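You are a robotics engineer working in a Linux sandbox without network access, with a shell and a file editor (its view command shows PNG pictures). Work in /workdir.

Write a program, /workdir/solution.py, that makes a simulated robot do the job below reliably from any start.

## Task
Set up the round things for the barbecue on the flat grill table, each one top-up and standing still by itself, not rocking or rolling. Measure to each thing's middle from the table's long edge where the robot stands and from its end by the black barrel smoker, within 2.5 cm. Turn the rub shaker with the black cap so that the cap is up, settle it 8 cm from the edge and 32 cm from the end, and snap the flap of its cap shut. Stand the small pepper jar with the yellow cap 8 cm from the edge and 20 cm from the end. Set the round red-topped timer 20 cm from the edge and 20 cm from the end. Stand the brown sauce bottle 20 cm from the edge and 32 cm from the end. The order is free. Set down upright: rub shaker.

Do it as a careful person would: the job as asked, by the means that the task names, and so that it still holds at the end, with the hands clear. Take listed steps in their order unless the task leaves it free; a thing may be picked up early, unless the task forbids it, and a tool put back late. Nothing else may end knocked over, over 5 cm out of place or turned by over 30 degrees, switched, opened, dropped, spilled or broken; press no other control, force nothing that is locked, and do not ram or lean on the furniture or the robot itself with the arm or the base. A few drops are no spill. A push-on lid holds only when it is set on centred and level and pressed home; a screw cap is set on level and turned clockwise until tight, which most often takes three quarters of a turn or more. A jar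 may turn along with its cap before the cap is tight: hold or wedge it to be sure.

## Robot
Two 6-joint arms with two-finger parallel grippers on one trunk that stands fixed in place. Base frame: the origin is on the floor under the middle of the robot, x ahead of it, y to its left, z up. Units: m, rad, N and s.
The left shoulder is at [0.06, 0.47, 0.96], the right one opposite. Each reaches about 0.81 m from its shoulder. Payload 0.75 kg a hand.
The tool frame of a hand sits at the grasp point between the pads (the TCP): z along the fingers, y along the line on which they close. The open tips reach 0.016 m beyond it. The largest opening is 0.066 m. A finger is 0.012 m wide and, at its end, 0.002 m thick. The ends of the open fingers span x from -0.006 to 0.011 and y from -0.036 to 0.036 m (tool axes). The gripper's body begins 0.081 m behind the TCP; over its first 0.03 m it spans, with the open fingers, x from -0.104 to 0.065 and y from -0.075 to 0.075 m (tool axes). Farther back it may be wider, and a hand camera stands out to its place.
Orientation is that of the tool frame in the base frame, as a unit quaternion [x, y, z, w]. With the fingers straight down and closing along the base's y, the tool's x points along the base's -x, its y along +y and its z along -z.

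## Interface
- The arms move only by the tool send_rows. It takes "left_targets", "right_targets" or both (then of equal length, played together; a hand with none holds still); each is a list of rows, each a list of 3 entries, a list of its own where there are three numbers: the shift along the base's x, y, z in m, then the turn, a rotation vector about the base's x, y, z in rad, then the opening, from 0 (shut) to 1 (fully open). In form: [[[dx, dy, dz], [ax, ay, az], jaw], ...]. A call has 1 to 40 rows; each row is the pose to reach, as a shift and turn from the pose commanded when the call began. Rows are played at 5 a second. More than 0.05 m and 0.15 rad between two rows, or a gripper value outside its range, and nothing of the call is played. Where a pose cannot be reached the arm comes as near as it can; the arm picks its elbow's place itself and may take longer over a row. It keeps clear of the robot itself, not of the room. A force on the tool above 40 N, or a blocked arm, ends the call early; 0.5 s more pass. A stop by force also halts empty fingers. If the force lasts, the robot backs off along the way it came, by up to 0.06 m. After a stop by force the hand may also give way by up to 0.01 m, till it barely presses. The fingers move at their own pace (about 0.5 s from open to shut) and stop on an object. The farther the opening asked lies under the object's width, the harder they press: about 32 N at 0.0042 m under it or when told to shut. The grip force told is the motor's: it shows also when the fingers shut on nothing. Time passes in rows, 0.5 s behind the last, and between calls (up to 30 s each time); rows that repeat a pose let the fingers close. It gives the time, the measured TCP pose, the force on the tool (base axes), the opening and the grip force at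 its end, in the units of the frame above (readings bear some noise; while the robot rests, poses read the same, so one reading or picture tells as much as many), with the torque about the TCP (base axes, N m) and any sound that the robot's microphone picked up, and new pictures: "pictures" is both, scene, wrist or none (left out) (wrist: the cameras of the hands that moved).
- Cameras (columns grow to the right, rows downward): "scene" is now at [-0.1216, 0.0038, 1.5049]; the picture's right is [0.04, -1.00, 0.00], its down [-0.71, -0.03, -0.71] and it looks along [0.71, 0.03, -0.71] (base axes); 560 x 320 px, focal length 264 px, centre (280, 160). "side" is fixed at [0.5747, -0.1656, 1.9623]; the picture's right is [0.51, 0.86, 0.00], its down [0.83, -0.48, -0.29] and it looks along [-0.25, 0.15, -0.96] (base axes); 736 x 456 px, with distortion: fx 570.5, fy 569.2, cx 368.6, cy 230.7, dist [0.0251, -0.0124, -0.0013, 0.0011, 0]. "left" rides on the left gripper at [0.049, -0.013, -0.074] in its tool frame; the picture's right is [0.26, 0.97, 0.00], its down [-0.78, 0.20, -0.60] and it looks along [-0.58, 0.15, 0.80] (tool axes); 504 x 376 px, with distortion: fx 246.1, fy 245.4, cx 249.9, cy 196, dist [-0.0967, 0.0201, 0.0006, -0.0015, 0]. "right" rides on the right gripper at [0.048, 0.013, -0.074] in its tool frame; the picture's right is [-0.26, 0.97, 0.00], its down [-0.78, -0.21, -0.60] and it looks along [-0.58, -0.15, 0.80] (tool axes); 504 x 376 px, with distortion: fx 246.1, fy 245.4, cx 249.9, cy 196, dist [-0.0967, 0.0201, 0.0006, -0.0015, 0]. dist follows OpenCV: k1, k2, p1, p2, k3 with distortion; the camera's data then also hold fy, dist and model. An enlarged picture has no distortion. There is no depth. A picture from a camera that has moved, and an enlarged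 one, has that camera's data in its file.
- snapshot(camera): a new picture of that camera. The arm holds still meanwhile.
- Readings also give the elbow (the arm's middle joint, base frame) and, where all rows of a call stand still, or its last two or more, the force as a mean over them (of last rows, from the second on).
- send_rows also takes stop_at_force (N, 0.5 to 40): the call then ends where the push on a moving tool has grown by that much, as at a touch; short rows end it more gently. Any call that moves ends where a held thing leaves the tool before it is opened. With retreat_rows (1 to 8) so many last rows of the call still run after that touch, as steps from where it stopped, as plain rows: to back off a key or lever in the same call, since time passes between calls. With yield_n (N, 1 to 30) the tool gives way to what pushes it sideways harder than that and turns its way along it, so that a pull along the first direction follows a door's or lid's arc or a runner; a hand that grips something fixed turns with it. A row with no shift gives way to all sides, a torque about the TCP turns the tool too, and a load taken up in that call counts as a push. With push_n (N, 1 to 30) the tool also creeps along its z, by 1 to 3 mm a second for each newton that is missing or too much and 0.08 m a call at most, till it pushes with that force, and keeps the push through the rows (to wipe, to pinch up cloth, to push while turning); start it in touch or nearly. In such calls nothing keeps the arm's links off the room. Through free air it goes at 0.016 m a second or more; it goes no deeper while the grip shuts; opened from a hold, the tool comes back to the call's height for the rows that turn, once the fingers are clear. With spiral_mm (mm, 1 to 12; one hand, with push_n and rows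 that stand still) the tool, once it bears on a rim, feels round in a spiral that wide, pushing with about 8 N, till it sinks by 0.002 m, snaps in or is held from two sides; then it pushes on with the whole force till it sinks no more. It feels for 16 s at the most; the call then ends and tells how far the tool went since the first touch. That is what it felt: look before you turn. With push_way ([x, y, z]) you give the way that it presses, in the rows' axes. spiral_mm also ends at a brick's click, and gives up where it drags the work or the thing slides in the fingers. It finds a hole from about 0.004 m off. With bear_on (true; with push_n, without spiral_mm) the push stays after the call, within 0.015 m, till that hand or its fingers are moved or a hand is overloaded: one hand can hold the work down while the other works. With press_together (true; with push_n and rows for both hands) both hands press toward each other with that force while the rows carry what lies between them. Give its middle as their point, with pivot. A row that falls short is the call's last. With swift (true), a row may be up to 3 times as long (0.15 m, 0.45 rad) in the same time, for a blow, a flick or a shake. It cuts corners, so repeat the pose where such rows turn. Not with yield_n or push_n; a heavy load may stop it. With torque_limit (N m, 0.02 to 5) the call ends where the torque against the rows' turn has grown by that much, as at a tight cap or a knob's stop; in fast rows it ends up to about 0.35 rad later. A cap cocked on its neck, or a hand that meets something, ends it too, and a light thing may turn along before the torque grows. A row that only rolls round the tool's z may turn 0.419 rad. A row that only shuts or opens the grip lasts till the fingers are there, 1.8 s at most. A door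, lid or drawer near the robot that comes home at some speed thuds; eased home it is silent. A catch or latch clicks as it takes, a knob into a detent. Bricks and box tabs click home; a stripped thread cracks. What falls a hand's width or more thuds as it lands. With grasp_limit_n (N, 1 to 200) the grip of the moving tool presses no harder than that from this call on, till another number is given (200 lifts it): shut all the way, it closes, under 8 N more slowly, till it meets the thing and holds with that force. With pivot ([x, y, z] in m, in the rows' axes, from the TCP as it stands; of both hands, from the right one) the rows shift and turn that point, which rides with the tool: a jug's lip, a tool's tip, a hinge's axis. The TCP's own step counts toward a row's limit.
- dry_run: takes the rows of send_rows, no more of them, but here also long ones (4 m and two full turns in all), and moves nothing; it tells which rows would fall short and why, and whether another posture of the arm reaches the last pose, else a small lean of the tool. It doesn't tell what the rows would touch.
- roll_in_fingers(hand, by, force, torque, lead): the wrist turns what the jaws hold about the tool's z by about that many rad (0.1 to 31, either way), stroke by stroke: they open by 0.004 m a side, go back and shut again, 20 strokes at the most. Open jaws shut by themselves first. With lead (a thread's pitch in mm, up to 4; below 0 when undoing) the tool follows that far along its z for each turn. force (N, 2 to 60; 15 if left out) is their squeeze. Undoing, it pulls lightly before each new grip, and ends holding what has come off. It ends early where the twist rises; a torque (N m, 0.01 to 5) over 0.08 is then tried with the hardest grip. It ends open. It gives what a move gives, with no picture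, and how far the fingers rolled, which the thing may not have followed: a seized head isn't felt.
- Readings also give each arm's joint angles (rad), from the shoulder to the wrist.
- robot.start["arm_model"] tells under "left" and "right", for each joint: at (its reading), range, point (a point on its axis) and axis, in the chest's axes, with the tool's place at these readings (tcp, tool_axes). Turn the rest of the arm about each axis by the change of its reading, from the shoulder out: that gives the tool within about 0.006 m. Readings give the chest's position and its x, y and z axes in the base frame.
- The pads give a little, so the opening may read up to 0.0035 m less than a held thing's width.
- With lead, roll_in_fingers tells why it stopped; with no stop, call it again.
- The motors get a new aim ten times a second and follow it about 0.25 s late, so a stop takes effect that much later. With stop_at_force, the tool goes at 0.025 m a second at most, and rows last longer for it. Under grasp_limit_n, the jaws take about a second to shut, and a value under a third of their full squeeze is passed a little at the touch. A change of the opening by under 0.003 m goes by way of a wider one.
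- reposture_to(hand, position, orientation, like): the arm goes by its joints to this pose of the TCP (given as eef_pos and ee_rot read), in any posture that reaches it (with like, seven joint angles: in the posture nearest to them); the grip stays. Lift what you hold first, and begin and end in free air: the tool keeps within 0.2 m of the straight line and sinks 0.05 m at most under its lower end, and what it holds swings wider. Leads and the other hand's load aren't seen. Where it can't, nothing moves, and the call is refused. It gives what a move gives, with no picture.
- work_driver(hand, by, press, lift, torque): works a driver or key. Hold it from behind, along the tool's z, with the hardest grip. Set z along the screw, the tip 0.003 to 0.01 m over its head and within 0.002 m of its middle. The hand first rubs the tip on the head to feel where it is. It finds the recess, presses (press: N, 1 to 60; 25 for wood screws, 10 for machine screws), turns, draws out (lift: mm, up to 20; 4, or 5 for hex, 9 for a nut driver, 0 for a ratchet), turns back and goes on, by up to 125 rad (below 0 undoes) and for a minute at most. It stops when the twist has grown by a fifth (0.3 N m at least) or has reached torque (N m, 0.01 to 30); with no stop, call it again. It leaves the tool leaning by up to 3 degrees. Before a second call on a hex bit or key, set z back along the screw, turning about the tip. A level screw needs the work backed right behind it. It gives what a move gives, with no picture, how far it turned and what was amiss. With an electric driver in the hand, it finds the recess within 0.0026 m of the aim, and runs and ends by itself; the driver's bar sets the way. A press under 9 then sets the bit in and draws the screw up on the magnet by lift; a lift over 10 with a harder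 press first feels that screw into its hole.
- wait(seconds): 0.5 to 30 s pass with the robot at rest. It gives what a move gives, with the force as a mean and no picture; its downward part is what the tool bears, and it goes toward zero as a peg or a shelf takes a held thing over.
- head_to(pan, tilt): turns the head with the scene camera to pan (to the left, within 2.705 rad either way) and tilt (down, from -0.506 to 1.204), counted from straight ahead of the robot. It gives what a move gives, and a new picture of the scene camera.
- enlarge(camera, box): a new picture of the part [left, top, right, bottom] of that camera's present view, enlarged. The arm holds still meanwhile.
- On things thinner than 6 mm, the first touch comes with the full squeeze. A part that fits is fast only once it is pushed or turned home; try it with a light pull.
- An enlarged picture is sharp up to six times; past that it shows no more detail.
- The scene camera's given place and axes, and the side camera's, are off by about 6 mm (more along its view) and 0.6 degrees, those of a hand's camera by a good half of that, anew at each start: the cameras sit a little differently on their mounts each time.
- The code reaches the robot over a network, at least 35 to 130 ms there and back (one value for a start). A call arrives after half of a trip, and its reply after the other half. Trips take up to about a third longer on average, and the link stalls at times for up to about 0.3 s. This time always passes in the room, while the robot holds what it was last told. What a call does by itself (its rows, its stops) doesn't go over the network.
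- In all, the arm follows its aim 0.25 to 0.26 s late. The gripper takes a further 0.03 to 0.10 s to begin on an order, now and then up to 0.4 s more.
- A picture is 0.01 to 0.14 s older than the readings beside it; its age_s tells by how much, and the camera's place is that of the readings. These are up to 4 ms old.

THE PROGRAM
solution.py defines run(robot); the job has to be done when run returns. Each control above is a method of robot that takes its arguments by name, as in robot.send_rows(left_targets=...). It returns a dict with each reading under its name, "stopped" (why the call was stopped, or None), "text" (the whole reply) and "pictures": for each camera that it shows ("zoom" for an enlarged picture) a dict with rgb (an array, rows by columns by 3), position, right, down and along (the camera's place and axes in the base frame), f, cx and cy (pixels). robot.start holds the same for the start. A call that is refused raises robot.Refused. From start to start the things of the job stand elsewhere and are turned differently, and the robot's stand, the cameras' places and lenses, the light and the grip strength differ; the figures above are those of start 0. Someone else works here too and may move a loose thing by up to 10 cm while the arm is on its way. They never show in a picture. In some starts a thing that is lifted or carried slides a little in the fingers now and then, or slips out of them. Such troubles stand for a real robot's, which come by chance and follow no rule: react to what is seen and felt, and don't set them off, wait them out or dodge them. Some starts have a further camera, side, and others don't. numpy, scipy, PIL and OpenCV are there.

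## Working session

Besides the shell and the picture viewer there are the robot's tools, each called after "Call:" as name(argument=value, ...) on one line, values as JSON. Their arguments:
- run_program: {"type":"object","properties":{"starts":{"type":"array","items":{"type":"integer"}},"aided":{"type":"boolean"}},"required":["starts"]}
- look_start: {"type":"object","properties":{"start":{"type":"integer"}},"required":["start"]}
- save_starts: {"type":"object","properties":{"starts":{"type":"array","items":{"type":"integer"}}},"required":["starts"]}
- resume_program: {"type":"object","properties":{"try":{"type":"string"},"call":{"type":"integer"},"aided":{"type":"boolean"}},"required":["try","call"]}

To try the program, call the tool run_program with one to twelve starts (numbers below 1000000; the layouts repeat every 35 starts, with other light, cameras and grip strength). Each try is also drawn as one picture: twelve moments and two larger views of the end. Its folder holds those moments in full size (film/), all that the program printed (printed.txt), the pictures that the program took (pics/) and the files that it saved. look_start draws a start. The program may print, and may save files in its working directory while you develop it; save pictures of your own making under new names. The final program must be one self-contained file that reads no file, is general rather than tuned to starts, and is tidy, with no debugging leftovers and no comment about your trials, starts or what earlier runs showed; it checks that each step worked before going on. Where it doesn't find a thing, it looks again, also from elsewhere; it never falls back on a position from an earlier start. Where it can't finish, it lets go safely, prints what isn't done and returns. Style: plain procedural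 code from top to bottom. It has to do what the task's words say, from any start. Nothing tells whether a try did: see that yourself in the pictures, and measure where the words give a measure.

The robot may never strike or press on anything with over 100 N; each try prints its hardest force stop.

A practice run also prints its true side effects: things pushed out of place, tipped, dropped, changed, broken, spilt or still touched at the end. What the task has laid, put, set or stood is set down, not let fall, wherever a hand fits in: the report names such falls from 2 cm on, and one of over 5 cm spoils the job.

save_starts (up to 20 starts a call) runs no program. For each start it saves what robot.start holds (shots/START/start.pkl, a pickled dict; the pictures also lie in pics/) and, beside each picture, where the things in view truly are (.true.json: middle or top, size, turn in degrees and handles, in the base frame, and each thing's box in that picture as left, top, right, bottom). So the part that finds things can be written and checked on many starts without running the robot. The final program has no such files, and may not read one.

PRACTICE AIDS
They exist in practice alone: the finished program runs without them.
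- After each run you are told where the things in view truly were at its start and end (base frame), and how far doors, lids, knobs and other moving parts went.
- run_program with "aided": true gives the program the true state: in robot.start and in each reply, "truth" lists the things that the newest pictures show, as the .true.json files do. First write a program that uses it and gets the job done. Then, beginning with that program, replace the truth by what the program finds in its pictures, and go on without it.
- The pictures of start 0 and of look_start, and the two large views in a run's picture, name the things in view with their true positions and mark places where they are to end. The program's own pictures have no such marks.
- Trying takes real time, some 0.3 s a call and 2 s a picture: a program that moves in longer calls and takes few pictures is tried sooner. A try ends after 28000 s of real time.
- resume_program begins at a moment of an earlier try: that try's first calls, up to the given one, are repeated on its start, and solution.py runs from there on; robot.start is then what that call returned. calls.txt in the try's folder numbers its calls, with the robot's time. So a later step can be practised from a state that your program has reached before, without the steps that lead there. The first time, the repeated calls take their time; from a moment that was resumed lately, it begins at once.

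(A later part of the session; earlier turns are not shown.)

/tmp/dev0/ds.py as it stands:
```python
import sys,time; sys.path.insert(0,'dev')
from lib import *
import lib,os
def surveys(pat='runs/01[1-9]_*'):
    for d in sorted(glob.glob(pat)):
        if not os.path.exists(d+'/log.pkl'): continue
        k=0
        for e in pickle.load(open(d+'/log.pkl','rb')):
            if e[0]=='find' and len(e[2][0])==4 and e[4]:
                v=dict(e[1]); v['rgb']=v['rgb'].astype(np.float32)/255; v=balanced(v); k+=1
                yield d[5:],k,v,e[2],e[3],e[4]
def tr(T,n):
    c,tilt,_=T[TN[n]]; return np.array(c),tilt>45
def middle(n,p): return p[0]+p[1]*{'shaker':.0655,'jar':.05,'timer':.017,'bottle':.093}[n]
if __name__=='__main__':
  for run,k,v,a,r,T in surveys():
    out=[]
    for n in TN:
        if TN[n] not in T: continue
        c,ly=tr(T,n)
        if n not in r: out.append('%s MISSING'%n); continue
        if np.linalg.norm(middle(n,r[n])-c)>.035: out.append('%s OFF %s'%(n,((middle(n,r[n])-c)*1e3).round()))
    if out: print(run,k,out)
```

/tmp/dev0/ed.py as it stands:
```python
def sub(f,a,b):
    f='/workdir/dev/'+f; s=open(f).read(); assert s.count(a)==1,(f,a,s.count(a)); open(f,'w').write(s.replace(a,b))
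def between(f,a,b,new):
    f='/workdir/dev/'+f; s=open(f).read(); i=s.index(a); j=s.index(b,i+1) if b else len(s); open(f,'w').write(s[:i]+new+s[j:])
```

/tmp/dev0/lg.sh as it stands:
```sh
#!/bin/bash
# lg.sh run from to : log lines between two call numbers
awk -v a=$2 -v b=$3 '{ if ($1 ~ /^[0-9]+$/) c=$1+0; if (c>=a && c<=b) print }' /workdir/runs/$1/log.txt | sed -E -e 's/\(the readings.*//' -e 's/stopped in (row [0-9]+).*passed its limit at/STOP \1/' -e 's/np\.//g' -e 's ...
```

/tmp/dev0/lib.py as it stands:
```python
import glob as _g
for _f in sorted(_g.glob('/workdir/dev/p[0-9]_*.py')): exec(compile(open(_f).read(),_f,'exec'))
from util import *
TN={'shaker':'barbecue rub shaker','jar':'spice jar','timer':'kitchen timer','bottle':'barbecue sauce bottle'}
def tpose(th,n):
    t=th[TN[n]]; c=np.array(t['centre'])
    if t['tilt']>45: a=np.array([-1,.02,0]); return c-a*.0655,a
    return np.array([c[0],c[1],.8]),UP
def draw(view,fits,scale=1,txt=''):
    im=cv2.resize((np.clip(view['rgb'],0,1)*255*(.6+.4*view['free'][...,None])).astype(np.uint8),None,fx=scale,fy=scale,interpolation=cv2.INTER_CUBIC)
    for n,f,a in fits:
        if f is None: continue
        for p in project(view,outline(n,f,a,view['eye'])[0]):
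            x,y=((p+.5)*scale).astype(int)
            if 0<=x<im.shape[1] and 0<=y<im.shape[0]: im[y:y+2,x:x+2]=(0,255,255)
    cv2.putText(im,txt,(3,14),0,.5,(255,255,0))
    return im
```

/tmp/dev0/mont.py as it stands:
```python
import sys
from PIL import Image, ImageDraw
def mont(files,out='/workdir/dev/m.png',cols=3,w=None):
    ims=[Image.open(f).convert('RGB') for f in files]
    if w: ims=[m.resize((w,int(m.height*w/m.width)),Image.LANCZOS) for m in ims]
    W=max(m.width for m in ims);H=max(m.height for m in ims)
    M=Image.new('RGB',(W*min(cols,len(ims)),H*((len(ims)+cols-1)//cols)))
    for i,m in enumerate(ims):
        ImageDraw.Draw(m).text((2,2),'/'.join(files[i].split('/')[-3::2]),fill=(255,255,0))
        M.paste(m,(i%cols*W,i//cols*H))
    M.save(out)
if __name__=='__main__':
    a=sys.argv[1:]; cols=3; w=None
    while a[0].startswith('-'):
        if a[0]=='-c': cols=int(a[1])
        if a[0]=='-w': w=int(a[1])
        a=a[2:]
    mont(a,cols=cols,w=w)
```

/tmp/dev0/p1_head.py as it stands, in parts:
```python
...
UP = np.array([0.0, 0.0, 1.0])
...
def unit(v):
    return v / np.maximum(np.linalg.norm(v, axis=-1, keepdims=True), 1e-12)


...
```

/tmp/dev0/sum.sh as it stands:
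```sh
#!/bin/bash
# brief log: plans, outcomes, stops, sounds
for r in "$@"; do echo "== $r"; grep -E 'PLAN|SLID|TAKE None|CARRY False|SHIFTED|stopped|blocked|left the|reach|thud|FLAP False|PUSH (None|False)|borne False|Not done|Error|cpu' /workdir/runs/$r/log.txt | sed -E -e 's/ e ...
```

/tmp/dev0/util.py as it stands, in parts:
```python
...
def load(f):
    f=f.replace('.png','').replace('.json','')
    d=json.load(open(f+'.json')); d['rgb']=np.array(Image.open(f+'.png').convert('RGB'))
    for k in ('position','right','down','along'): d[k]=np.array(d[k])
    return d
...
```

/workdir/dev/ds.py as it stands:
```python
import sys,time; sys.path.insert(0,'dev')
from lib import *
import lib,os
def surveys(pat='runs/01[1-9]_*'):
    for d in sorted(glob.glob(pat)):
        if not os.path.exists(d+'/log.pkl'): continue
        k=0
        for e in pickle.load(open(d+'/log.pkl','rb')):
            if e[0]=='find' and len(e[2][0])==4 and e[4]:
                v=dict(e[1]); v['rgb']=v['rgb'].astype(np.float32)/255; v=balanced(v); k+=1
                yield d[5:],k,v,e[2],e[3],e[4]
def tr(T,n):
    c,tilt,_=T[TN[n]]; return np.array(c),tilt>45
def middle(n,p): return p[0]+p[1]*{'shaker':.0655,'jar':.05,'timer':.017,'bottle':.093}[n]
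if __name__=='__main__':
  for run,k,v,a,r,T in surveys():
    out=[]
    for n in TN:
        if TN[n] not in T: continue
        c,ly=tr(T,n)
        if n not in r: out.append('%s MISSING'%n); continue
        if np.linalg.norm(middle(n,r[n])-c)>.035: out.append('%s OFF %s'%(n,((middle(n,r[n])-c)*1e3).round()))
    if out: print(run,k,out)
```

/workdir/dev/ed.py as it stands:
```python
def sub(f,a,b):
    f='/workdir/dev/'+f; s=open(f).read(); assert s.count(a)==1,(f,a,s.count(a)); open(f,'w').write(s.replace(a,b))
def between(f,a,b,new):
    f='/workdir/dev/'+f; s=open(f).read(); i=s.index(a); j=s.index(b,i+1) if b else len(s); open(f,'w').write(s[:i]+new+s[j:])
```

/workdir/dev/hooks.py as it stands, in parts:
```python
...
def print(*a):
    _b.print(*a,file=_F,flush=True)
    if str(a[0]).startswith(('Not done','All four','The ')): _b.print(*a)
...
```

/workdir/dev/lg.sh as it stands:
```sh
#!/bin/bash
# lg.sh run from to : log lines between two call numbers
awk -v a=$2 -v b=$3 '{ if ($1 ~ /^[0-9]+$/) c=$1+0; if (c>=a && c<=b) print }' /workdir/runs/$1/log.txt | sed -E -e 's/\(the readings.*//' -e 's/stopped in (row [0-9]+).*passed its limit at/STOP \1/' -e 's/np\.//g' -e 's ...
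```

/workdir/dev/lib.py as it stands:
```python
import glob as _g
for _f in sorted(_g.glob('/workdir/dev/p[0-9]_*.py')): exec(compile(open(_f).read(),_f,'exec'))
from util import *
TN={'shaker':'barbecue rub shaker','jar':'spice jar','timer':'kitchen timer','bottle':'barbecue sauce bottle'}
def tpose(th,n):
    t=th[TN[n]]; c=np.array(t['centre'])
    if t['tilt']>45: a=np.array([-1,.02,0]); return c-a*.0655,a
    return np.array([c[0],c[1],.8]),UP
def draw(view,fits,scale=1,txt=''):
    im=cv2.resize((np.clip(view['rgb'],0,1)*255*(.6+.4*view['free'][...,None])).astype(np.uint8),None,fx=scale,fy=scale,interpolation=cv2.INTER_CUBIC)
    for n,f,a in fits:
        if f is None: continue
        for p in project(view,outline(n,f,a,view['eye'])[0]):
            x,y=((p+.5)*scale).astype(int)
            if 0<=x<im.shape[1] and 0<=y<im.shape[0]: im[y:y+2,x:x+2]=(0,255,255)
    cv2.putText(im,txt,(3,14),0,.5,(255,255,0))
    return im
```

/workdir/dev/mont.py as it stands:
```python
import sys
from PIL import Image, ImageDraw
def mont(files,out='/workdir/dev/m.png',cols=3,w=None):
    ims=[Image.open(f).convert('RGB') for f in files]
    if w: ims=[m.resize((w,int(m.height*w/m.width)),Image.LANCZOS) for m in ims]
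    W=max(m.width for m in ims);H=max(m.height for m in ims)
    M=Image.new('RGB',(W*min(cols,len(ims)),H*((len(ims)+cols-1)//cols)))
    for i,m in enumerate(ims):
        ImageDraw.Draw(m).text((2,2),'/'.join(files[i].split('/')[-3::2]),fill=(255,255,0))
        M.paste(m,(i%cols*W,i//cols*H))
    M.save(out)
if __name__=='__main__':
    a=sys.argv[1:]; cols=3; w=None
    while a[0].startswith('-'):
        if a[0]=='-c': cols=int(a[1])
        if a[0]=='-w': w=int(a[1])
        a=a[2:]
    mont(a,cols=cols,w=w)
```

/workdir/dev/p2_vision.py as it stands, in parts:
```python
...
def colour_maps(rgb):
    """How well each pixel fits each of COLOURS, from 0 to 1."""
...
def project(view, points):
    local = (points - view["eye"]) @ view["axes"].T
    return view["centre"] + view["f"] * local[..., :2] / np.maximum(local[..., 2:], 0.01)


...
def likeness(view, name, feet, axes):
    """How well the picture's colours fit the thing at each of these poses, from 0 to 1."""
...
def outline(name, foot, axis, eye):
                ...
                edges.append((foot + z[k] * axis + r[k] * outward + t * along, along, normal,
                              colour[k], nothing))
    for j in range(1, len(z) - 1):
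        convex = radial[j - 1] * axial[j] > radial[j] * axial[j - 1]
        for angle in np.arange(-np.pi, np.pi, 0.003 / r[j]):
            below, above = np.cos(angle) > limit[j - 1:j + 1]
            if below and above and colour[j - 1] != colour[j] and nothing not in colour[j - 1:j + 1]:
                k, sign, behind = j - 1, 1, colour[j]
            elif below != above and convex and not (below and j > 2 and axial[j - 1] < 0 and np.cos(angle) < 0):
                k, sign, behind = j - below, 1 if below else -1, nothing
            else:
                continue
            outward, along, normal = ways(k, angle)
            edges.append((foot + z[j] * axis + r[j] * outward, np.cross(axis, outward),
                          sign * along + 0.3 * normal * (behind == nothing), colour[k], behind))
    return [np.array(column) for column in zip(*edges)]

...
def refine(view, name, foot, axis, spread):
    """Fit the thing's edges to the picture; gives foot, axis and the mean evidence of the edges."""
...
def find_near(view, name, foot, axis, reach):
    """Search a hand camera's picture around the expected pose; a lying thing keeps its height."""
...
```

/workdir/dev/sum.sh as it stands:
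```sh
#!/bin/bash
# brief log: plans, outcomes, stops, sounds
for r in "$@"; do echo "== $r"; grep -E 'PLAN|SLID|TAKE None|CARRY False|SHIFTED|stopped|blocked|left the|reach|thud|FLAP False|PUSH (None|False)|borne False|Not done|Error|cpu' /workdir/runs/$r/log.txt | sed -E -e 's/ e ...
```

Call:
run_program(starts=[1,8,14,15,16,17,18,19], aided=true)

```text
start 1: the program ran to its end; ended at 367 s after 203 calls; force stops 0; side effects: none; picture: runs/019_start1/film.png
truly, at the start (base frame, m): barbecue rub shaker middle [0.416, 0.194, 0.834], turned -89.0 degrees; grill table front top [0.38, 0.485, 0.8], turned -90.0 degrees; shaker flap middle [0.334, 0.193, 0.84], turned to 62.0 degrees (shut 0.0, open 130.0); spice jar middle [0.64, -0.08, 0.85], turned -90.0 degrees; kitchen timer middle [0.559, -0.043, 0.817], turned -37.0 degrees; barbecue sauce bottle middle [0.655, 0.099, 0.893], turned -120.0 degrees; black sifter cap middle [0.357, 0.196, 0.834], turned -89.0 degrees
truly, at the end (base frame, m): barbecue rub shaker middle [0.331, -0.059, 0.865], turned 76.0 degrees; grill table front top [0.38, 0.485, 0.8], turned -90.0 degrees; shaker flap middle [0.337, -0.049, 0.936], turned to -0.0 degrees (shut 0.0, open 130.0); spice jar middle [0.325, -0.182, 0.85], turned -161.0 degrees; kitchen timer middle [0.446, -0.183, 0.817], turned -71.0 degrees; barbecue sauce bottle middle [0.448, -0.065, 0.893], turned -120.0 degrees; lid middle [0.325, -0.182, 0.894], turned -161.0 degrees; dial middle [0.446, -0.183, 0.848], turned to 0.0 degrees (shut 0.0, open 355.0)
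truly, parts that move: shaker flap turns from 0 (shut) to 130 (open) degrees: 62 at the start, -0 to 62 on the way, -0 at the end; dial turns from 0 (shut) to 355 (open) degrees: 0 at the start, 0 to 0 on the way, 0 at the end; sauce flip lid turns from 0 (shut) to 150 (open) degrees: -0 at the start, -0 to -0 on the way, -0 at the end
All four things stand on their places, flap shut.

start 8: the program ran to its end; ended at 444 s after 240 calls; force stops 3, the hardest at 40 N; side effects: none; picture: runs/019_start8/film.png
truly, at the start (base frame, m): barbecue rub shaker middle [0.416, 0.294, 0.834], turned -89.0 degrees; grill table front top [0.38, 0.585, 0.8], turned -90.0 degrees; shaker flap middle [0.334, 0.293, 0.84], turned to 62.0 degrees (shut 0.0, open 130.0); spice jar middle [0.547, 0.072, 0.85], turned 124.0 degrees; kitchen timer middle [0.616, 0.158, 0.817], turned 149.0 degrees; barbecue sauce bottle middle [0.743, 0.218, 0.893], turned 75.0 degrees; black sifter cap middle [0.357, 0.296, 0.834], turned -89.0 degrees; dinner plate middle [0.41, 0.26, 0.812], turned -90.0 degrees; lid middle [0.547, 0.072, 0.894], turned 124.0 degrees
truly, at the end (base frame, m): barbecue rub shaker middle [0.337, 0.039, 0.865], turned 24.0 degrees; grill table front top [0.38, 0.585, 0.8], turned -90.0 degrees; shaker flap middle [0.35, 0.041, 0.936], turned to -0.0 degrees (shut 0.0, open 130.0); spice jar middle [0.334, -0.083, 0.85], turned 124.0 degrees; kitchen timer middle [0.452, -0.078, 0.817], turned 161.0 degrees; barbecue sauce bottle middle [0.448, 0.038, 0.893], turned 7.0 degrees; dinner plate middle [0.41, 0.26, 0.812], turned -90.0 degrees
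truly, parts that move: shaker flap turns from 0 (shut) to 130 (open) degrees: 62 at the start, -0 to 62 on the way, -0 at the end; dial turns from 0 (shut) to 355 (open) degrees: 0 at the start, 0 to 0 on the way, 0 at the end; sauce flip lid turns from 0 (shut) to 150 (open) degrees: -0 at the start, -0 to -0 on the way, -0 at the end
All four things stand on their places, flap shut.

start 14: the program ran to its end; ended at 406 s after 218 calls; force stops 0; side effects: none; picture: runs/019_start14/film.png
truly, at the start (base frame, m): barbecue rub shaker middle [0.416, 0.344, 0.834], turned -89.0 degrees; grill table front top [0.38, 0.635, 0.8], turned -90.0 degrees; shaker flap middle [0.334, 0.343, 0.84], turned to 62.0 degrees (shut 0.0, open 130.0); spice jar middle [0.64, 0.093, 0.85], turned 76.0 degrees; kitchen timer middle [0.507, 0.104, 0.817], turned -172.0 degrees; barbecue sauce bottle middle [0.634, 0.279, 0.893], turned -150.0 degrees; black sifter cap middle [0.357, 0.346, 0.834], turned -89.0 degrees; sauce flip lid middle [0.634, 0.279, 0.991], turned to -0.0 degrees (shut 0.0, open 150.0); dinner plate middle [0.41, 0.31, 0.812], turned -90.0 degrees; dial middle [0.507, 0.104, 0.848], turned to 0.0 degrees (shut 0.0, open 355.0)
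truly, at the end (base frame, m): barbecue rub shaker middle [0.33, 0.093, 0.865], turned 88.0 degrees; grill table front top [0.38, 0.635, 0.8], turned -90.0 degrees; shaker flap middle [0.334, 0.105, 0.936], turned to -0.0 degrees (shut 0.0, open 130.0); spice jar middle [0.323, -0.028, 0.85], turned 47.0 degrees; kitchen timer middle [0.445, -0.036, 0.817], turned -172.0 degrees; barbecue sauce bottle middle [0.447, 0.089, 0.893], turned -168.0 degrees; dinner plate middle [0.41, 0.31, 0.812], turned -90.0 degrees; sauce flip lid middle [0.447, 0.09, 0.991], turned to -0.0 degrees (shut 0.0, open 150.0); black sifter cap middle [0.33, 0.093, 0.925], turned 88.0 degrees
truly, parts that move: shaker flap turns from 0 (shut) to 130 (open) degrees: 62 at the start, -0 to 62 on the way, -0 at the end; sauce flip lid turns from 0 (shut) to 150 (open) degrees: -0 at the start, -0 to -0 on the way, -0 at the end; dial turns from 0 (shut) to 355 (open) degrees: 0 at the start, 0 to 0 on the way, 0 at the end
All four things stand on their places, flap shut.

start 15: the program ran to its end; ended at 375 s after 207 calls; force stops 0; side effects: none; picture: runs/019_start15/film.png
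truly, at the start (base frame, m): barbecue rub shaker middle [0.366, 0.144, 0.834], turned -89.0 degrees; grill table front top [0.33, 0.435, 0.8], turned -90.0 degrees; shaker flap middle [0.284, 0.143, 0.84], turned to 62.0 degrees (shut 0.0, open 130.0); spice jar middle [0.583, -0.063, 0.85], turned -174.0 degrees; kitchen timer middle [0.467, -0.081, 0.817], turned -39.0 degrees; barbecue sauce bottle middle [0.615, 0.047, 0.893], turned 75.0 degrees; tongs middle [0.518, -0.286, 0.815], turned -90.0 degrees
truly, at the end (base frame, m): barbecue rub shaker middle [0.281, -0.11, 0.865], turned 84.0 degrees; grill table front top [0.33, 0.435, 0.8], turned -90.0 degrees; shaker flap middle [0.286, -0.099, 0.936], turned to -0.0 degrees (shut 0.0, open 130.0); spice jar middle [0.279, -0.229, 0.85], turned 164.0 degrees; kitchen timer middle [0.397, -0.232, 0.817], turned -39.0 degrees; barbecue sauce bottle middle [0.4, -0.108, 0.893], turned 66.0 degrees; lid middle [0.279, -0.229, 0.894], turned 164.0 degrees; dial middle [0.397, -0.232, 0.848], turned to 0.0 degrees (shut 0.0, open 355.0); sauce flip lid middle [0.4, -0.109, 0.991], turned to -0.0 degrees (shut 0.0, open 150.0); black sifter cap middle [0.281, -0.11, 0.925], turned 84.0 degrees; tongs middle [0.518, -0.286, 0.815], turned -90.0 degrees
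truly, parts that move: shaker flap turns from 0 (shut) to 130 (open) degrees: 62 at the start, -0 to 62 on the way, -0 at the end; dial turns from 0 (shut) to 355 (open) degrees: 0 at the start, 0 to 0 on the way, 0 at the end; sauce flip lid turns from 0 (shut) to 150 (open) degrees: -0 at the start, -0 to -0 on the way, -0 at the end
All four things stand on their places, flap shut.

start 16: the program ran to its end; ended at 424 s after 234 calls; force stops 0; side effects: none; picture: runs/019_start16/film.png
truly, at the start (base frame, m): barbecue rub shaker middle [0.366, -0.056, 0.834], turned -89.0 degrees; grill table front top [0.33, 0.235, 0.8], turned -90.0 degrees; shaker flap middle [0.284, -0.057, 0.84], turned to 62.0 degrees (shut 0.0, open 130.0); spice jar middle [0.587, -0.284, 0.85], turned -119.0 degrees; kitchen timer middle [0.577, -0.175, 0.817], turned -73.0 degrees; barbecue sauce bottle middle [0.69, -0.16, 0.893], turned -122.0 degrees; lid middle [0.587, -0.284, 0.894], turned -119.0 degrees
truly, at the end (base frame, m): barbecue rub shaker middle [0.274, -0.312, 0.865], turned -87.0 degrees; grill table front top [0.33, 0.235, 0.8], turned -90.0 degrees; shaker flap middle [0.271, -0.324, 0.936], turned to -0.0 degrees (shut 0.0, open 130.0); spice jar middle [0.279, -0.432, 0.85], turned -49.0 degrees; kitchen timer middle [0.397, -0.43, 0.817], turned -83.0 degrees; barbecue sauce bottle middle [0.399, -0.311, 0.893], turned -80.0 degrees; sauce flip lid middle [0.399, -0.312, 0.991], turned to -0.0 degrees (shut 0.0, open 150.0); lid middle [0.279, -0.432, 0.894], turned -49.0 degrees; black sifter cap middle [0.274, -0.312, 0.925], turned -87.0 degrees; dial middle [0.397, -0.43, 0.848], turned to 0.4 degrees (shut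 0.0, open 355.0); tongs middle [0.518, -0.486, 0.815], turned -90.0 degrees; bacon wrapper middle [0.596, 0.398, 0.818], its own corners [[0.437, 0.44, 0.823], [0.479, 0.268, 0.8], [0.775, 0.365, 0.822], [0.632, 0.496, 0.87]], 99% lying open
truly, parts that move: shaker flap turns from 0 (shut) to 130 (open) degrees: 62 at the start, 0 to 62 on the way, -0 at the end; dial turns from 0 (shut) to 355 (open) degrees: 0 at the start, 0 to 0.4 on the way, 0.4 at the end; sauce flip lid turns from 0 (shut) to 150 (open) degrees: -0 at the start, -0 to 2 on the way, -0 at the end
All four things stand on their places, flap shut.

start 17: the program ran to its end; ended at 709 s after 401 calls; force stops 2, the hardest at 40 N; side effects: none; picture: runs/019_start17/film.png
truly, at the start (base frame, m): barbecue rub shaker middle [0.366, 0.144, 0.834], turned -89.0 degrees; grill table front top [0.33, 0.435, 0.8], turned -90.0 degrees; shaker flap middle [0.284, 0.143, 0.84], turned to 62.0 degrees (shut 0.0, open 130.0); spice jar middle [0.477, -0.086, 0.85], turned 122.0 degrees; kitchen timer middle [0.546, 0.012, 0.817], turned -163.0 degrees; barbecue sauce bottle middle [0.707, 0.07, 0.893], turned -88.0 degrees
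truly, at the end (base frame, m): barbecue rub shaker middle [0.279, -0.106, 0.865], turned -61.0 degrees; grill table front top [0.33, 0.435, 0.8], turned -90.0 degrees; shaker flap middle [0.282, -0.118, 0.936], turned to -0.0 degrees (shut 0.0, open 130.0); spice jar middle [0.282, -0.229, 0.85], turned 128.0 degrees; kitchen timer middle [0.402, -0.228, 0.817], turned -101.0 degrees; barbecue sauce bottle middle [0.405, -0.114, 0.893], turned -90.0 degrees; lid middle [0.282, -0.229, 0.894], turned 128.0 degrees; dial middle [0.402, -0.228, 0.848], turned to 1.0 degrees (shut 0.0, open 355.0); sauce flip lid middle [0.405, -0.114, 0.991], turned to -0.0 degrees (shut 0.0, open 150.0); black sifter cap middle [0.279, -0.106, 0.925], turned -61.0 degrees
truly, parts that move: shaker flap turns from 0 (shut) to 130 (open) degrees: 62 at the start, -0 to 63.7 on the way, -0 at the end; dial turns from 0 (shut) to 355 (open) degrees: 0 at the start, 0 to 1.8 on the way, 1 at the end; sauce flip lid turns from 0 (shut) to 150 (open) degrees: -0 at the start, -0 to 0.1 on the way, -0 at the end
All four things stand on their places, flap shut.

start 18: the program ran to its end; ended at 521 s after 291 calls; force stops 0; side effects: none; picture: runs/019_start18/film.png
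truly, at the start (base frame, m): barbecue rub shaker middle [0.416, 0.194, 0.834], turned -89.0 degrees; grill table front top [0.38, 0.485, 0.8], turned -90.0 degrees; shaker flap middle [0.334, 0.193, 0.84], turned to 62.0 degrees (shut 0.0, open 130.0); spice jar middle [0.638, -0.058, 0.85], turned -108.0 degrees; kitchen timer middle [0.553, -0.039, 0.817], turned 21.0 degrees; barbecue sauce bottle middle [0.683, 0.101, 0.893], turned -174.0 degrees; black sifter cap middle [0.357, 0.196, 0.834], turned -89.0 degrees
truly, at the end (base frame, m): barbecue rub shaker middle [0.329, -0.056, 0.865], turned 41.0 degrees; grill table front top [0.38, 0.485, 0.8], turned -90.0 degrees; shaker flap middle [0.34, -0.051, 0.936], turned to -0.0 degrees (shut 0.0, open 130.0); spice jar middle [0.333, -0.175, 0.85], turned -178.0 degrees; kitchen timer middle [0.451, -0.18, 0.817], turned -10.0 degrees; barbecue sauce bottle middle [0.456, -0.054, 0.893], turned 148.0 degrees; lid middle [0.333, -0.175, 0.894], turned -178.0 degrees
truly, parts that move: shaker flap turns from 0 (shut) to 130 (open) degrees: 62 at the start, -0 to 62 on the way, -0 at the end; dial turns from 0 (shut) to 355 (open) degrees: 0 at the start, 0 to 0 on the way, 0 at the end; sauce flip lid turns from 0 (shut) to 150 (open) degrees: -0 at the start, -0 to -0 on the way, -0 at the end
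All four things stand on their places, flap shut.

start 19: the program ran to its end; ended at 578 s after 303 calls; force stops 0; side effects: none; picture: runs/019_start19/film.png
truly, at the start (base frame, m): barbecue rub shaker middle [0.416, 0.294, 0.834], turned -89.0 degrees; grill table front top [0.38, 0.585, 0.8], turned -90.0 degrees; shaker flap middle [0.334, 0.293, 0.84], turned to 62.0 degrees (shut 0.0, open 130.0); spice jar middle [0.528, 0.067, 0.85], turned -3.0 degrees; kitchen timer middle [0.623, 0.121, 0.817], turned -21.0 degrees; barbecue sauce bottle middle [0.608, 0.216, 0.893], turned -148.0 degrees; sauce flip lid middle [0.608, 0.216, 0.991], turned to -0.0 degrees (shut 0.0, open 150.0); black sifter cap middle [0.357, 0.296, 0.834], turned -89.0 degrees; lid middle [0.528, 0.067, 0.894], turned -3.0 degrees; dinner plate middle [0.41, 0.26, 0.812], turned -90.0 degrees
truly, at the end (base frame, m): barbecue rub shaker middle [0.326, 0.036, 0.865], turned 77.0 degrees; grill table front top [0.38, 0.585, 0.8], turned -90.0 degrees; shaker flap middle [0.33, 0.041, 0.947], turned to 61.9 degrees (shut 0.0, open 130.0); spice jar middle [0.33, -0.084, 0.85], turned -3.0 degrees; kitchen timer middle [0.447, -0.077, 0.817], turned -104.0 degrees; barbecue sauce bottle middle [0.452, 0.035, 0.893], turned -148.0 degrees; dinner plate middle [0.41, 0.26, 0.812], turned -90.0 degrees
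truly, parts that move: shaker flap turns from 0 (shut) to 130 (open) degrees: 62 at the start, 61.9 to 62 on the way, 61.9 at the end; sauce flip lid turns from 0 (shut) to 150 (open) degrees: -0 at the start, -0 to -0 on the way, -0 at the end; dial turns from 0 (shut) to 355 (open) degrees: 0 at the start, 0 to 2.7 on the way, 1 at the end
Not done: the shaker's flap is not shut.
```

```bash
cd /workdir; W=105 dev/sum.sh 019_start{1,8,14,15,16,17,18,19} | sed -E 's/\[ ?0\.[0-9]+ +-?0\.[0-9]+ +0.8 ?\]//'; grep -E 'CAP|near shaker' runs/019_start19/log.txt | tail -32 | cut -c1-90
```

```text
== 019_start1
PLAN timer/r c5.0 sl0.95 az40>10 
PLAN jar/r c3.0 sl0.70 az30>-40 
PLAN bottle/l c0.7 sl0.35 az-10>-10 
PLAN shaker/l c3.0 sl0.40 az-1>-90 
PLAN shaker/r c0.5 sl0.70 az-20>-20 
cpu 45
== 019_start8
PLAN timer/l c2.9 sl0.95 az-50>-40 
PLAN jar/l c0.4 sl0.85 az-30>-30 
PLAN shaker/l c2.9 sl0.40 az-0>-140 
PLAN bottle/l c1.6 sl0.20 az-30>-100 
TAKE None
PLAN bottle/l c3.1 sl0.20 az-30>-100 
150 mv l [0.7351 0.215 0.9546] F [-0.4, -0.3, -1.4] w 0.0551 STOP row 2 40 N 
153 mv l [0.7355 0.2155 0.958 ] F [-0.2, 0.4, -0.6] w 0.0551 STOP row 4 40 N 
155 mv l [0.7264 0.2089 0.9546] F [-18.2, 6.6, 3.0] w 0.0551 STOP row 5 40 N 
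PLAN bottle/l c0.4 sl0.65 az-100>-100 
cpu 53
== 019_start14
PLAN timer/l c0.4 sl0.95 az-30>-30 
PLAN jar/l c1.3 sl0.55 az-10>-40 
PLAN bottle/l c0.4 sl0.80 az-20>-20 
PLAN bottle/r c0.3 sl0.65 az50>50 
PLAN shaker/l c3.0 sl0.40 az-1>-80 
cpu 44
== 019_start15
PLAN timer/r c0.5 sl0.95 az-20>-20 
PLAN jar/r c0.5 sl0.85 az20>0 
PLAN bottle/l c0.6 sl0.50 az-20>-30 
PLAN shaker/l c3.3 sl0.40 az-1>-80 
PLAN shaker/r c0.5 sl0.70 az-20>-20 
cpu 42
== 019_start16
PLAN timer/r c0.7 sl0.95 az-20>-30 
PLAN shaker/r c3.2 sl0.40 az-1>100 
PLAN jar/r c0.6 sl1.00 az70>140 
PLAN bottle/r c0.7 sl0.50 az40>80 
SLID
PLAN bottle/r c0.4 sl0.65 az110>110 
PLAN shaker/r c0.5 sl0.70 az-40>-40 
cpu 65
== 019_start17
PLAN jar/r c0.4 sl0.85 az-10>-10 
PLAN jar/r c0.3 sl0.85 az140>140 
PLAN timer/r c5.8 sl0.68 az70>80 
91 mv r [ 0.4893 -0.1064 0.897 ] F [-12.0, -8.5, 2.4] w 0.0 stopped in row 14 (right hand): the held thin
CARRY False
PLAN timer/r c1.4 sl1.10 az60>-170 
SLID
SLID
PLAN bottle/l c2.3 sl0.20 az-20>-20 
159 mv l [0.7135 0.0586 0.9815] F [-0.9, 1.5, 1.3] w 0.0548 STOP row 2 40 N 
SLID
174 mv l [ 0.4118 -0.1221 0.9878] F [3.1, -9.5, 0.8] w 0.0386 STOP row 5 40 N 
PLAN bottle/l c0.3 sl0.65 az-50>-50 
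PLAN timer/r c1.9 sl1.25 az30>40 
TAKE None
PLAN timer/r c1.8 sl1.25 az90>40 
PLAN shaker/l c3.6 sl0.40 az-0>-90 
SLID
CARRY False
PLAN shaker/l c2.6 sl0.70 az-81>-40 
SLID
PLAN shaker/r c0.5 sl0.70 az-10>-10 
cpu 95
== 019_start18
PLAN timer/r c4.6 sl0.95 az40>10 
PLAN jar/r c2.5 sl0.70 az30>-40 
PLAN bottle/l c1.1 sl0.20 az-20>-20 
TAKE None
PLAN jar/r c0.3 sl0.85 az-40>-40 
PLAN shaker/l c3.8 sl0.40 az-28>-120 
PLAN bottle/l c1.1 sl0.20 az-50>-90 
SLID
PLAN bottle/l c0.3 sl0.65 az-60>-70 
PLAN shaker/r c0.5 sl0.70 az-20>-20 
cpu 62
== 019_start19
PLAN jar/l c0.3 sl0.85 az-30>-30 
PLAN timer/l c18.1 sl0.68 az10>-70 
PLAN bottle/l c0.4 sl0.80 az-30>-30 
PLAN shaker/l c3.0 sl0.40 az-1>-90 
PLAN shaker/r c0.5 sl0.70 az0>0 
 borne False
PUSH None
FLAP False
 borne False
PUSH None
FLAP False
 borne False
PUSH None
FLAP False
 borne False
PUSH None
FLAP False
 borne False
PUSH None
FLAP False
Not done: the shaker's flap is not shut.
cpu 54
111    near shaker 0.52 vs expected [ -6.3 -11.8  -0. ] axis [-1.    -0.006  0.013]
114    near shaker 0.50 vs expected [-0.4  2.8 -0. ] axis [-1.    -0.014  0.013]
117    near shaker 0.48 vs expected [0.7 0.8 0. ] axis [-1.    -0.023  0.013]
144    near shaker 0.49 vs expected [  6.  -10.7  -7.6] axis [ 0.01  -0.019  1.   ]
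149    near shaker 0.53 vs expected [ 5.5 -0.1  1.2] axis [-0.013 -0.006  1.   ]
153    near shaker 0.52 vs expected [2.6 0.2 2.1] axis [-0.032 -0.013  0.999]
179    near shaker 0.61 vs expected [-1.3 -7.3  4. ] axis [0.014 0.038 0.999]
   CAP az -107 el 42 holes 3.18 dir 62 hinge 140 0.18
184    near shaker 0.57 vs expected [ 4.1  2.4 -2.7] axis [-0.064 -0.104  0.993]
186    near shaker 0.60 vs expected [ 5.2  4.  -2. ] axis [-0.079 -0.124  0.989]
204    near shaker 0.57 vs expected [-1.3 -6.9  3.9] axis [0.014 0.035 0.999]
   CAP az -107 el 42 holes 2.96 dir 63 hinge 140 0.14
209    near shaker 0.58 vs expected [ 4.4  2.6 -3.1] axis [-0.066 -0.104  0.992]
211    near shaker 0.61 vs expected [ 4.6  3.5 -0.9] axis [-0.08  -0.128  0.989]
229    near shaker 0.60 vs expected [-1.2 -7.2  4.1] axis [0.014 0.038 0.999]
   CAP az -107 el 42 holes 2.97 dir 64 hinge 5 0.14
234    near shaker 0.58 vs expected [ 4.   2.3 -3.2] axis [-0.062 -0.102  0.993]
236    near shaker 0.60 vs expected [4.4 2.9 1.1] axis [-0.091 -0.141  0.986]
255    near shaker 0.59 vs expected [-1.3 -7.   4.1] axis [0.014 0.036 0.999]
   CAP az -107 el 42 holes 3.08 dir 62 hinge 140 0.16
260    near shaker 0.58 vs expected [ 4.6  2.3 -2.8] axis [-0.069 -0.106  0.992]
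262    near shaker 0.60 vs expected [4.2 3.  0.4] axis [-0.088 -0.139  0.986]
280    near shaker 0.60 vs expected [-1.1 -7.2  4.1] axis [0.014 0.036 0.999]
   CAP az -107 el 42 holes 3.08 dir 63 hinge 165 0.17
285    near shaker 0.58 vs expected [ 4.6  2.3 -3. ] axis [-0.067 -0.107  0.992]
287    near shaker 0.60 vs expected [4.1 2.7 0.7] axis [-0.087 -0.136  0.987]
```

```bash
cd /workdir; W=130 dev/lg.sh 019_start19 182 201 | grep -v 'find\|jaw'| cut -c1-110| sed -E 's/lat.*deg//; s/ w 0.0.*//'; cd runs; python3 ../dev/mont.py -c 3 -w 504 019_start19/dbg_184_*.jpg 019_start19/dbg_186_*.jpg 019_start19/dbg_179_*.jpg
```

```text
182 mv r [0.299 -0.0092 0.983 ] err [-1.9 -0.9 -5. ]  F [0.5, 1.2, 6.6]
183 mv r [0.3009 -0.0089 0.9881] err [0. -0.6 0.1]  F [-8.5, -13.6, -4.3]
184 near shaker 0.57 vs expected [4.1 2.4 -2.7] axis [-0.064 -0.104 0.993]
 merged [0.3233 0.0265 0.9284] [5. -3.2 -0. ]
185 mv r [0.2919 -0.0277 0.9711] err [0.4 0.8 -1.9]  F [8.7, 15.3, 0.3]
186 near shaker 0.60 vs expected [5.2 4. -2. ] axis [-0.079 -0.124 0.989]
 merged [0.3233 0.0279 0.9264] [5.6 -3.5 -1.7]
188 mv r [0.3049 -0.0009 0.997 ] err [-1.9 -0.2 2.2]  F [-6.3, -13.3, -1.8]
189 mv r [0.3083 -0.0018 0.9692] err [1.5 -1.1 0.4]  F [-0.3, 1.7, 5.5]
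190 mv r [0.3084 -0.0008 0.967 ] err [0.1 1. 1.8]  F [-0.6, 1.6, 5.8]
191 mv r [0.3068 -0.0015 0.9628] err [-1.5 0.3 -0.2]  F [0.5, -0.1, 3.0]
192 mv r [0.3097 -0.0041 0.9585] err [1.4 -2.3 -0.3]  F [0.8, 1.5, 5.6]
193 mv r [0.3084 -0.0022 0.9548] err [0.1 -0.4 0.3]  F [-0.6, -3.7, 5.2]
194 mv r [0.3084 -0.0019 0.9526] err [0.1 -0.1 1.8]  F [-0.9, 1.4, 5.7]
195 mv r [0.3094 -0.0015 0.9494] err [1.1 0.3 0.8]  F [1.2, 0.7, 5.8]
196 mv r [0.3046 0.0001 0.9444] err [-3.7 1.9 -1. ]  F [-2.5, -6.1, 2.5]
197 mv r [0.3096 -0.0025 0.9405] err [1.3 -0.7 0.1]  F [-0.6, 1.1, 5.1]
 borne False
198 mv r [0.3107 -0.0022 0.9954] err [1.1 0.3 -5.1]  F [0.9, 2.3, -9.1]
PUSH None
200 mv r [0.3025 -0.4693 1.1707] err [2.2 0.7 12.7]  F [0.1, 1.4, 4.5]
FLAP False
201 SURVEY {'bottle': ([6.1, -3.3], True_), 'jar': ([0.7, -2.8], True_), 'timer': ([0.1, 3.8], True_), 'shaker
```

View /workdir/dev/m.png

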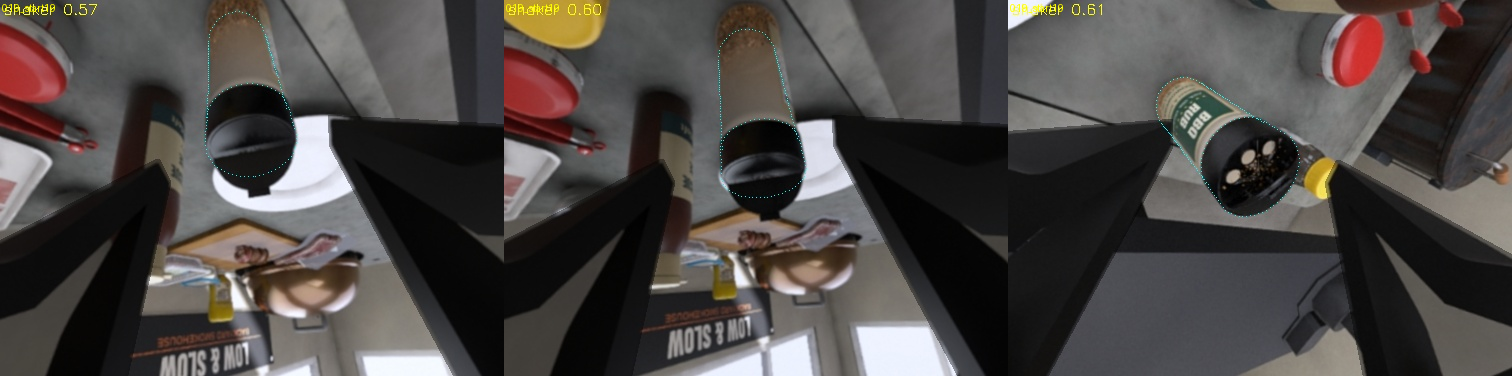

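```bash
cd /workdir; cat > dev/t23.py <<'E'
from ds import *
import lib
V=[]
for d in sorted(glob.glob('runs/01[6-9]_*')):
    if not os.path.exists(d+'/log.pkl'): continue
    for i,e in enumerate(pickle.load(open(d+'/log.pkl','rb'))):
        if e[0]=='near' and e[1]=='shaker' and e[4][2]>.8 and e[6][0]>.35: V.append((d[5:],i,e[2],e[3],e[4],e[5]))
pickle.dump(V,open('/tmp/shv.pkl','wb')); print(len(V))
E
python3 dev/t23.py; cat > dev/t24.py <<'E'
from ds import *
V=pickle.load(open('/tmp/shv.pkl','rb')); out=[]; ims=[]
for run,i,v,f,a,reach in V:
    v=dict(v); v['rgb']=v['rgb'].astype(np.float32)/255; v['colours']=colour_maps(v['rgb'])
    if reach==.01 and out and out[-1][0]==run and out[-1][1]==i-1: f,a=out[-1][2][1:]; reach=.02
    else: a=UP
    r=find_near(v,'shaker',f,a,reach); out.append((run,i,r,reach))
    if (run,i) in eval(sys.argv[1]): ims.append(draw(v,[('shaker',*r[1:])],1,'%s %d %.2f'%(run,i,r[0])))
t=np.array([np.degrees(np.arccos(o[2][2][2])) for o in out]); z=np.array([(o[2][1]+o[2][2]*.1365)[2]-.9365 for o in out])*1e3; s=np.array([o[2][0] for o in out])
j=np.array([np.degrees(np.linalg.norm(a[2][2]-b[2][2])) for a,b in zip(out,out[1:]) if b[3]==.02])
print('tilt',np.percentile(t,[50,90,100]).round(1),'|z|',np.percentile(abs(z),[50,90,100]).round(1),'score',np.percentile(s,[0,10,50]).round(2),'jump',np.percentile(j,[50,90,100]).round(1))
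print([(o[0],o[1],round(x)) for o,x in zip(out,t) if x>6.2], [(o[0],o[1],round(x)) for o,x in zip(out,z) if abs(x)>14])
if ims: cv2.imwrite('dev/m.png',np.vstack([np.hstack((ims+[ims[0]*0]*3)[k:k+3]) for k in range(0,len(ims),3)])[...,::-1])
E
python3 dev/t24.py '[]'; cd dev; python3 - <<'E'
from ed import *
sub('p2_vision.py','''            elif below != above and convex and not''','''            elif above and not below and name == "shaker":  # the flap may hide the far rim
                continue
            elif below != above and convex and not''')
E
cd ..; python3 dev/t24.py '[]'
```

```text
144
tilt [ 2.7  6.3 11. ] |z| [ 4.3 12.2 49.8] score [0.23 0.4  0.55] jump [0.9 4.3 8.3]
[('016_start7', 22, 8), ('016_start7', 27, 6), ('017_start5', 26, 6), ('017_start5', 27, 11), ('018_start11', 45, 7), ('019_start17', 69, 6), ('019_start19', 32, 7), ('019_start19', 33, 9), ('019_start19', 36, 7), ('019_start19', 37, 9), ('019_start19', 40, 7), ('019_start19', 41, 10), ('019_start19', 44, 7), ('019_start19', 45, 9), ('019_start19', 48, 7), ('019_start19', 49, 9)] [('016_start4', 26, -21), ('016_start7', 26, -15), ('016_start7', 30, -32), ('016_start7', 31, -50), ('016_start7', 34, -15), ('016_start7', 40, -15), ('017_start10', 39, -26), ('018_start10', 39, -16), ('018_start10', 40, -36), ('019_start17', 61, -16)]
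tilt [ 2.9  7.6 10.5] |z| [ 7.3 15.  24.2] score [0.2  0.35 0.52] jump [1.5 3.6 7.7]
[('016_start1', 43, 8), ('016_start6', 22, 9), ('016_start7', 22, 8), ('017_start10', 42, 7), ('017_start10', 43, 7), ('017_start5', 26, 7), ('017_start5', 27, 10), ('018_start10', 44, 7), ('018_start11', 49, 7), ('019_start1', 32, 6), ('019_start1', 33, 8), ('019_start19', 31, 7), ('019_start19', 32, 7), ('019_start19', 33, 10), ('019_start19', 35, 8), ('019_start19', 36, 7), ('019_start19', 37, 10), ('019_start19', 39, 8), ('019_start19', 40, 8), ('019_start19', 41, 10), ('019_start19', 43, 7), ('019_start19', 44, 8), ('019_start19', 45, 11), ('019_start19', 47, 7), ('019_start19', 48, 8), ('019_start19', 49, 10)] [('016_start1', 43, -16), ('016_start4', 30, -20), ('016_start6', 25, -15), ('016_start7', 21, -15), ('016_start7', 31, -15), ('017_start10', 39, -20), ('017_start10', 43, -21), ('017_start3', 38, -15), ('017_start3', 42, -16), ('017_start5', 27, -21), ('018_start10', 40, -21), ('018_start10', 44, -15), ('018_start11', 37, -24), ('018_start11', 45, -15), ('018_start11', 49, -15), ('019_start14', 33, -14), ('019_start15', 34, -15), ('019_start18', 49, -21), ('019_start19', 45, -15)]
```

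```bash
cd /workdir/dev; python3 - <<'E'
from ed import *
sub('p2_vision.py','''            elif above and not below and name == "shaker":  # the flap may hide the far rim
                continue
''','')
E
cd ..; cat > dev/t25.py <<'E'
from ds import *
V={(a[0],a[1]):a[2:] for a in pickle.load(open('/tmp/shv.pkl','rb'))}; ims=[]
for key in [('019_start19',33),('019_start19',32),('018_start11',45)]:
    v,f,a,reach=V[key]; v=dict(v); v['rgb']=v['rgb'].astype(np.float32)/255; v['colours']=colour_maps(v['rgb'])
    r=find_near(v,'shaker',f,a,reach); fits=[r]
    steps=np.linspace(-.02,.02,13); best=[]
    for lx in np.arange(-.15,.151,.05):
      for ly in np.arange(-.15,.151,.05):
        ax=unit(np.array([lx,ly,1])); ft=r[1]+.115*(r[2]-ax)
        ft,ax,s=refine(v,'shaker',ft,ax,[.02]*3+[.05]*3); best.append((round(s,3),round(likeness(v,'shaker',ft[None],ax[None])[0],3),ft,ax))
    best.sort(key=lambda b:-b[0]); print(key,'%.2f'%r[0],r[2].round(3))
    seen=[]
    for b in best:
        if all(np.linalg.norm(b[3]-q)>.02 for q in seen) and len(seen)<5: seen.append(b[3]); print('   ',b[0],b[1],b[3].round(3),(b[2]+.1365*b[3]).round(4))
    up=min(best,key=lambda b:-b[3][2])
    for ft,ax in (r[1:],up[2:]):
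        v2=dict(v,rgb=np.clip(v['rgb'],0,1)**.6); im=draw(v2,[('shaker',ft,ax)],2); p=(project(v,r[1]+.09*r[2])*2).astype(int); x0=max(p[0]-130,0); y0=max(p[1]-260,0); ims.append(im[y0:y0+520,x0:x0+260])
cv2.imwrite('dev/m.png',np.hstack(ims)[...,::-1])
E
python3 dev/t25.py
```

```text
('019_start19', 33) 0.60 [-0.079 -0.124  0.989]
    0.376 0.963 [-0.083 -0.13   0.988] [0.3284 0.0308 0.9339]
    0.368 0.953 [-0.097 -0.147  0.984] [0.3272 0.0292 0.9358]
    0.357 0.917 [ 0.041 -0.016  0.999] [0.3301 0.0326 0.9315]
    0.332 0.878 [ 0.009 -0.056  0.998] [0.3289 0.0308 0.9336]
    0.319 0.866 [-0.04  -0.041  0.998] [0.3297 0.0328 0.9318]
('019_start19', 32) 0.57 [-0.065 -0.104  0.992]
    0.355 0.949 [-0.083 -0.124  0.989] [0.3252 0.0301 0.9353]
    0.352 0.921 [ 0.036 -0.015  0.999] [0.3271 0.0322 0.9329]
    0.351 0.948 [-0.069 -0.109  0.992] [0.3261 0.031  0.9337]
    0.34 0.908 [ 0.026 -0.034  0.999] [0.3266 0.0316 0.9338]
    0.299 0.835 [-0.026 -0.012  1.   ] [0.3269 0.0327 0.9323]
('018_start11', 45) 0.55 [-0.054  0.103  0.993]
    0.319 0.884 [0.08  0.012 0.997] [0.2745 0.0948 0.9343]
    0.308 0.97 [-0.088  0.126  0.988] [0.2702 0.0982 0.9404]
    0.293 0.986 [-0.053  0.102  0.993] [0.2713 0.0974 0.9388]
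    0.273 0.947 [-0.005  0.107  0.994] [0.2722 0.0972 0.9382]
    0.262 0.911 [0.039 0.111 0.993] [0.2725 0.0975 0.9391]
```

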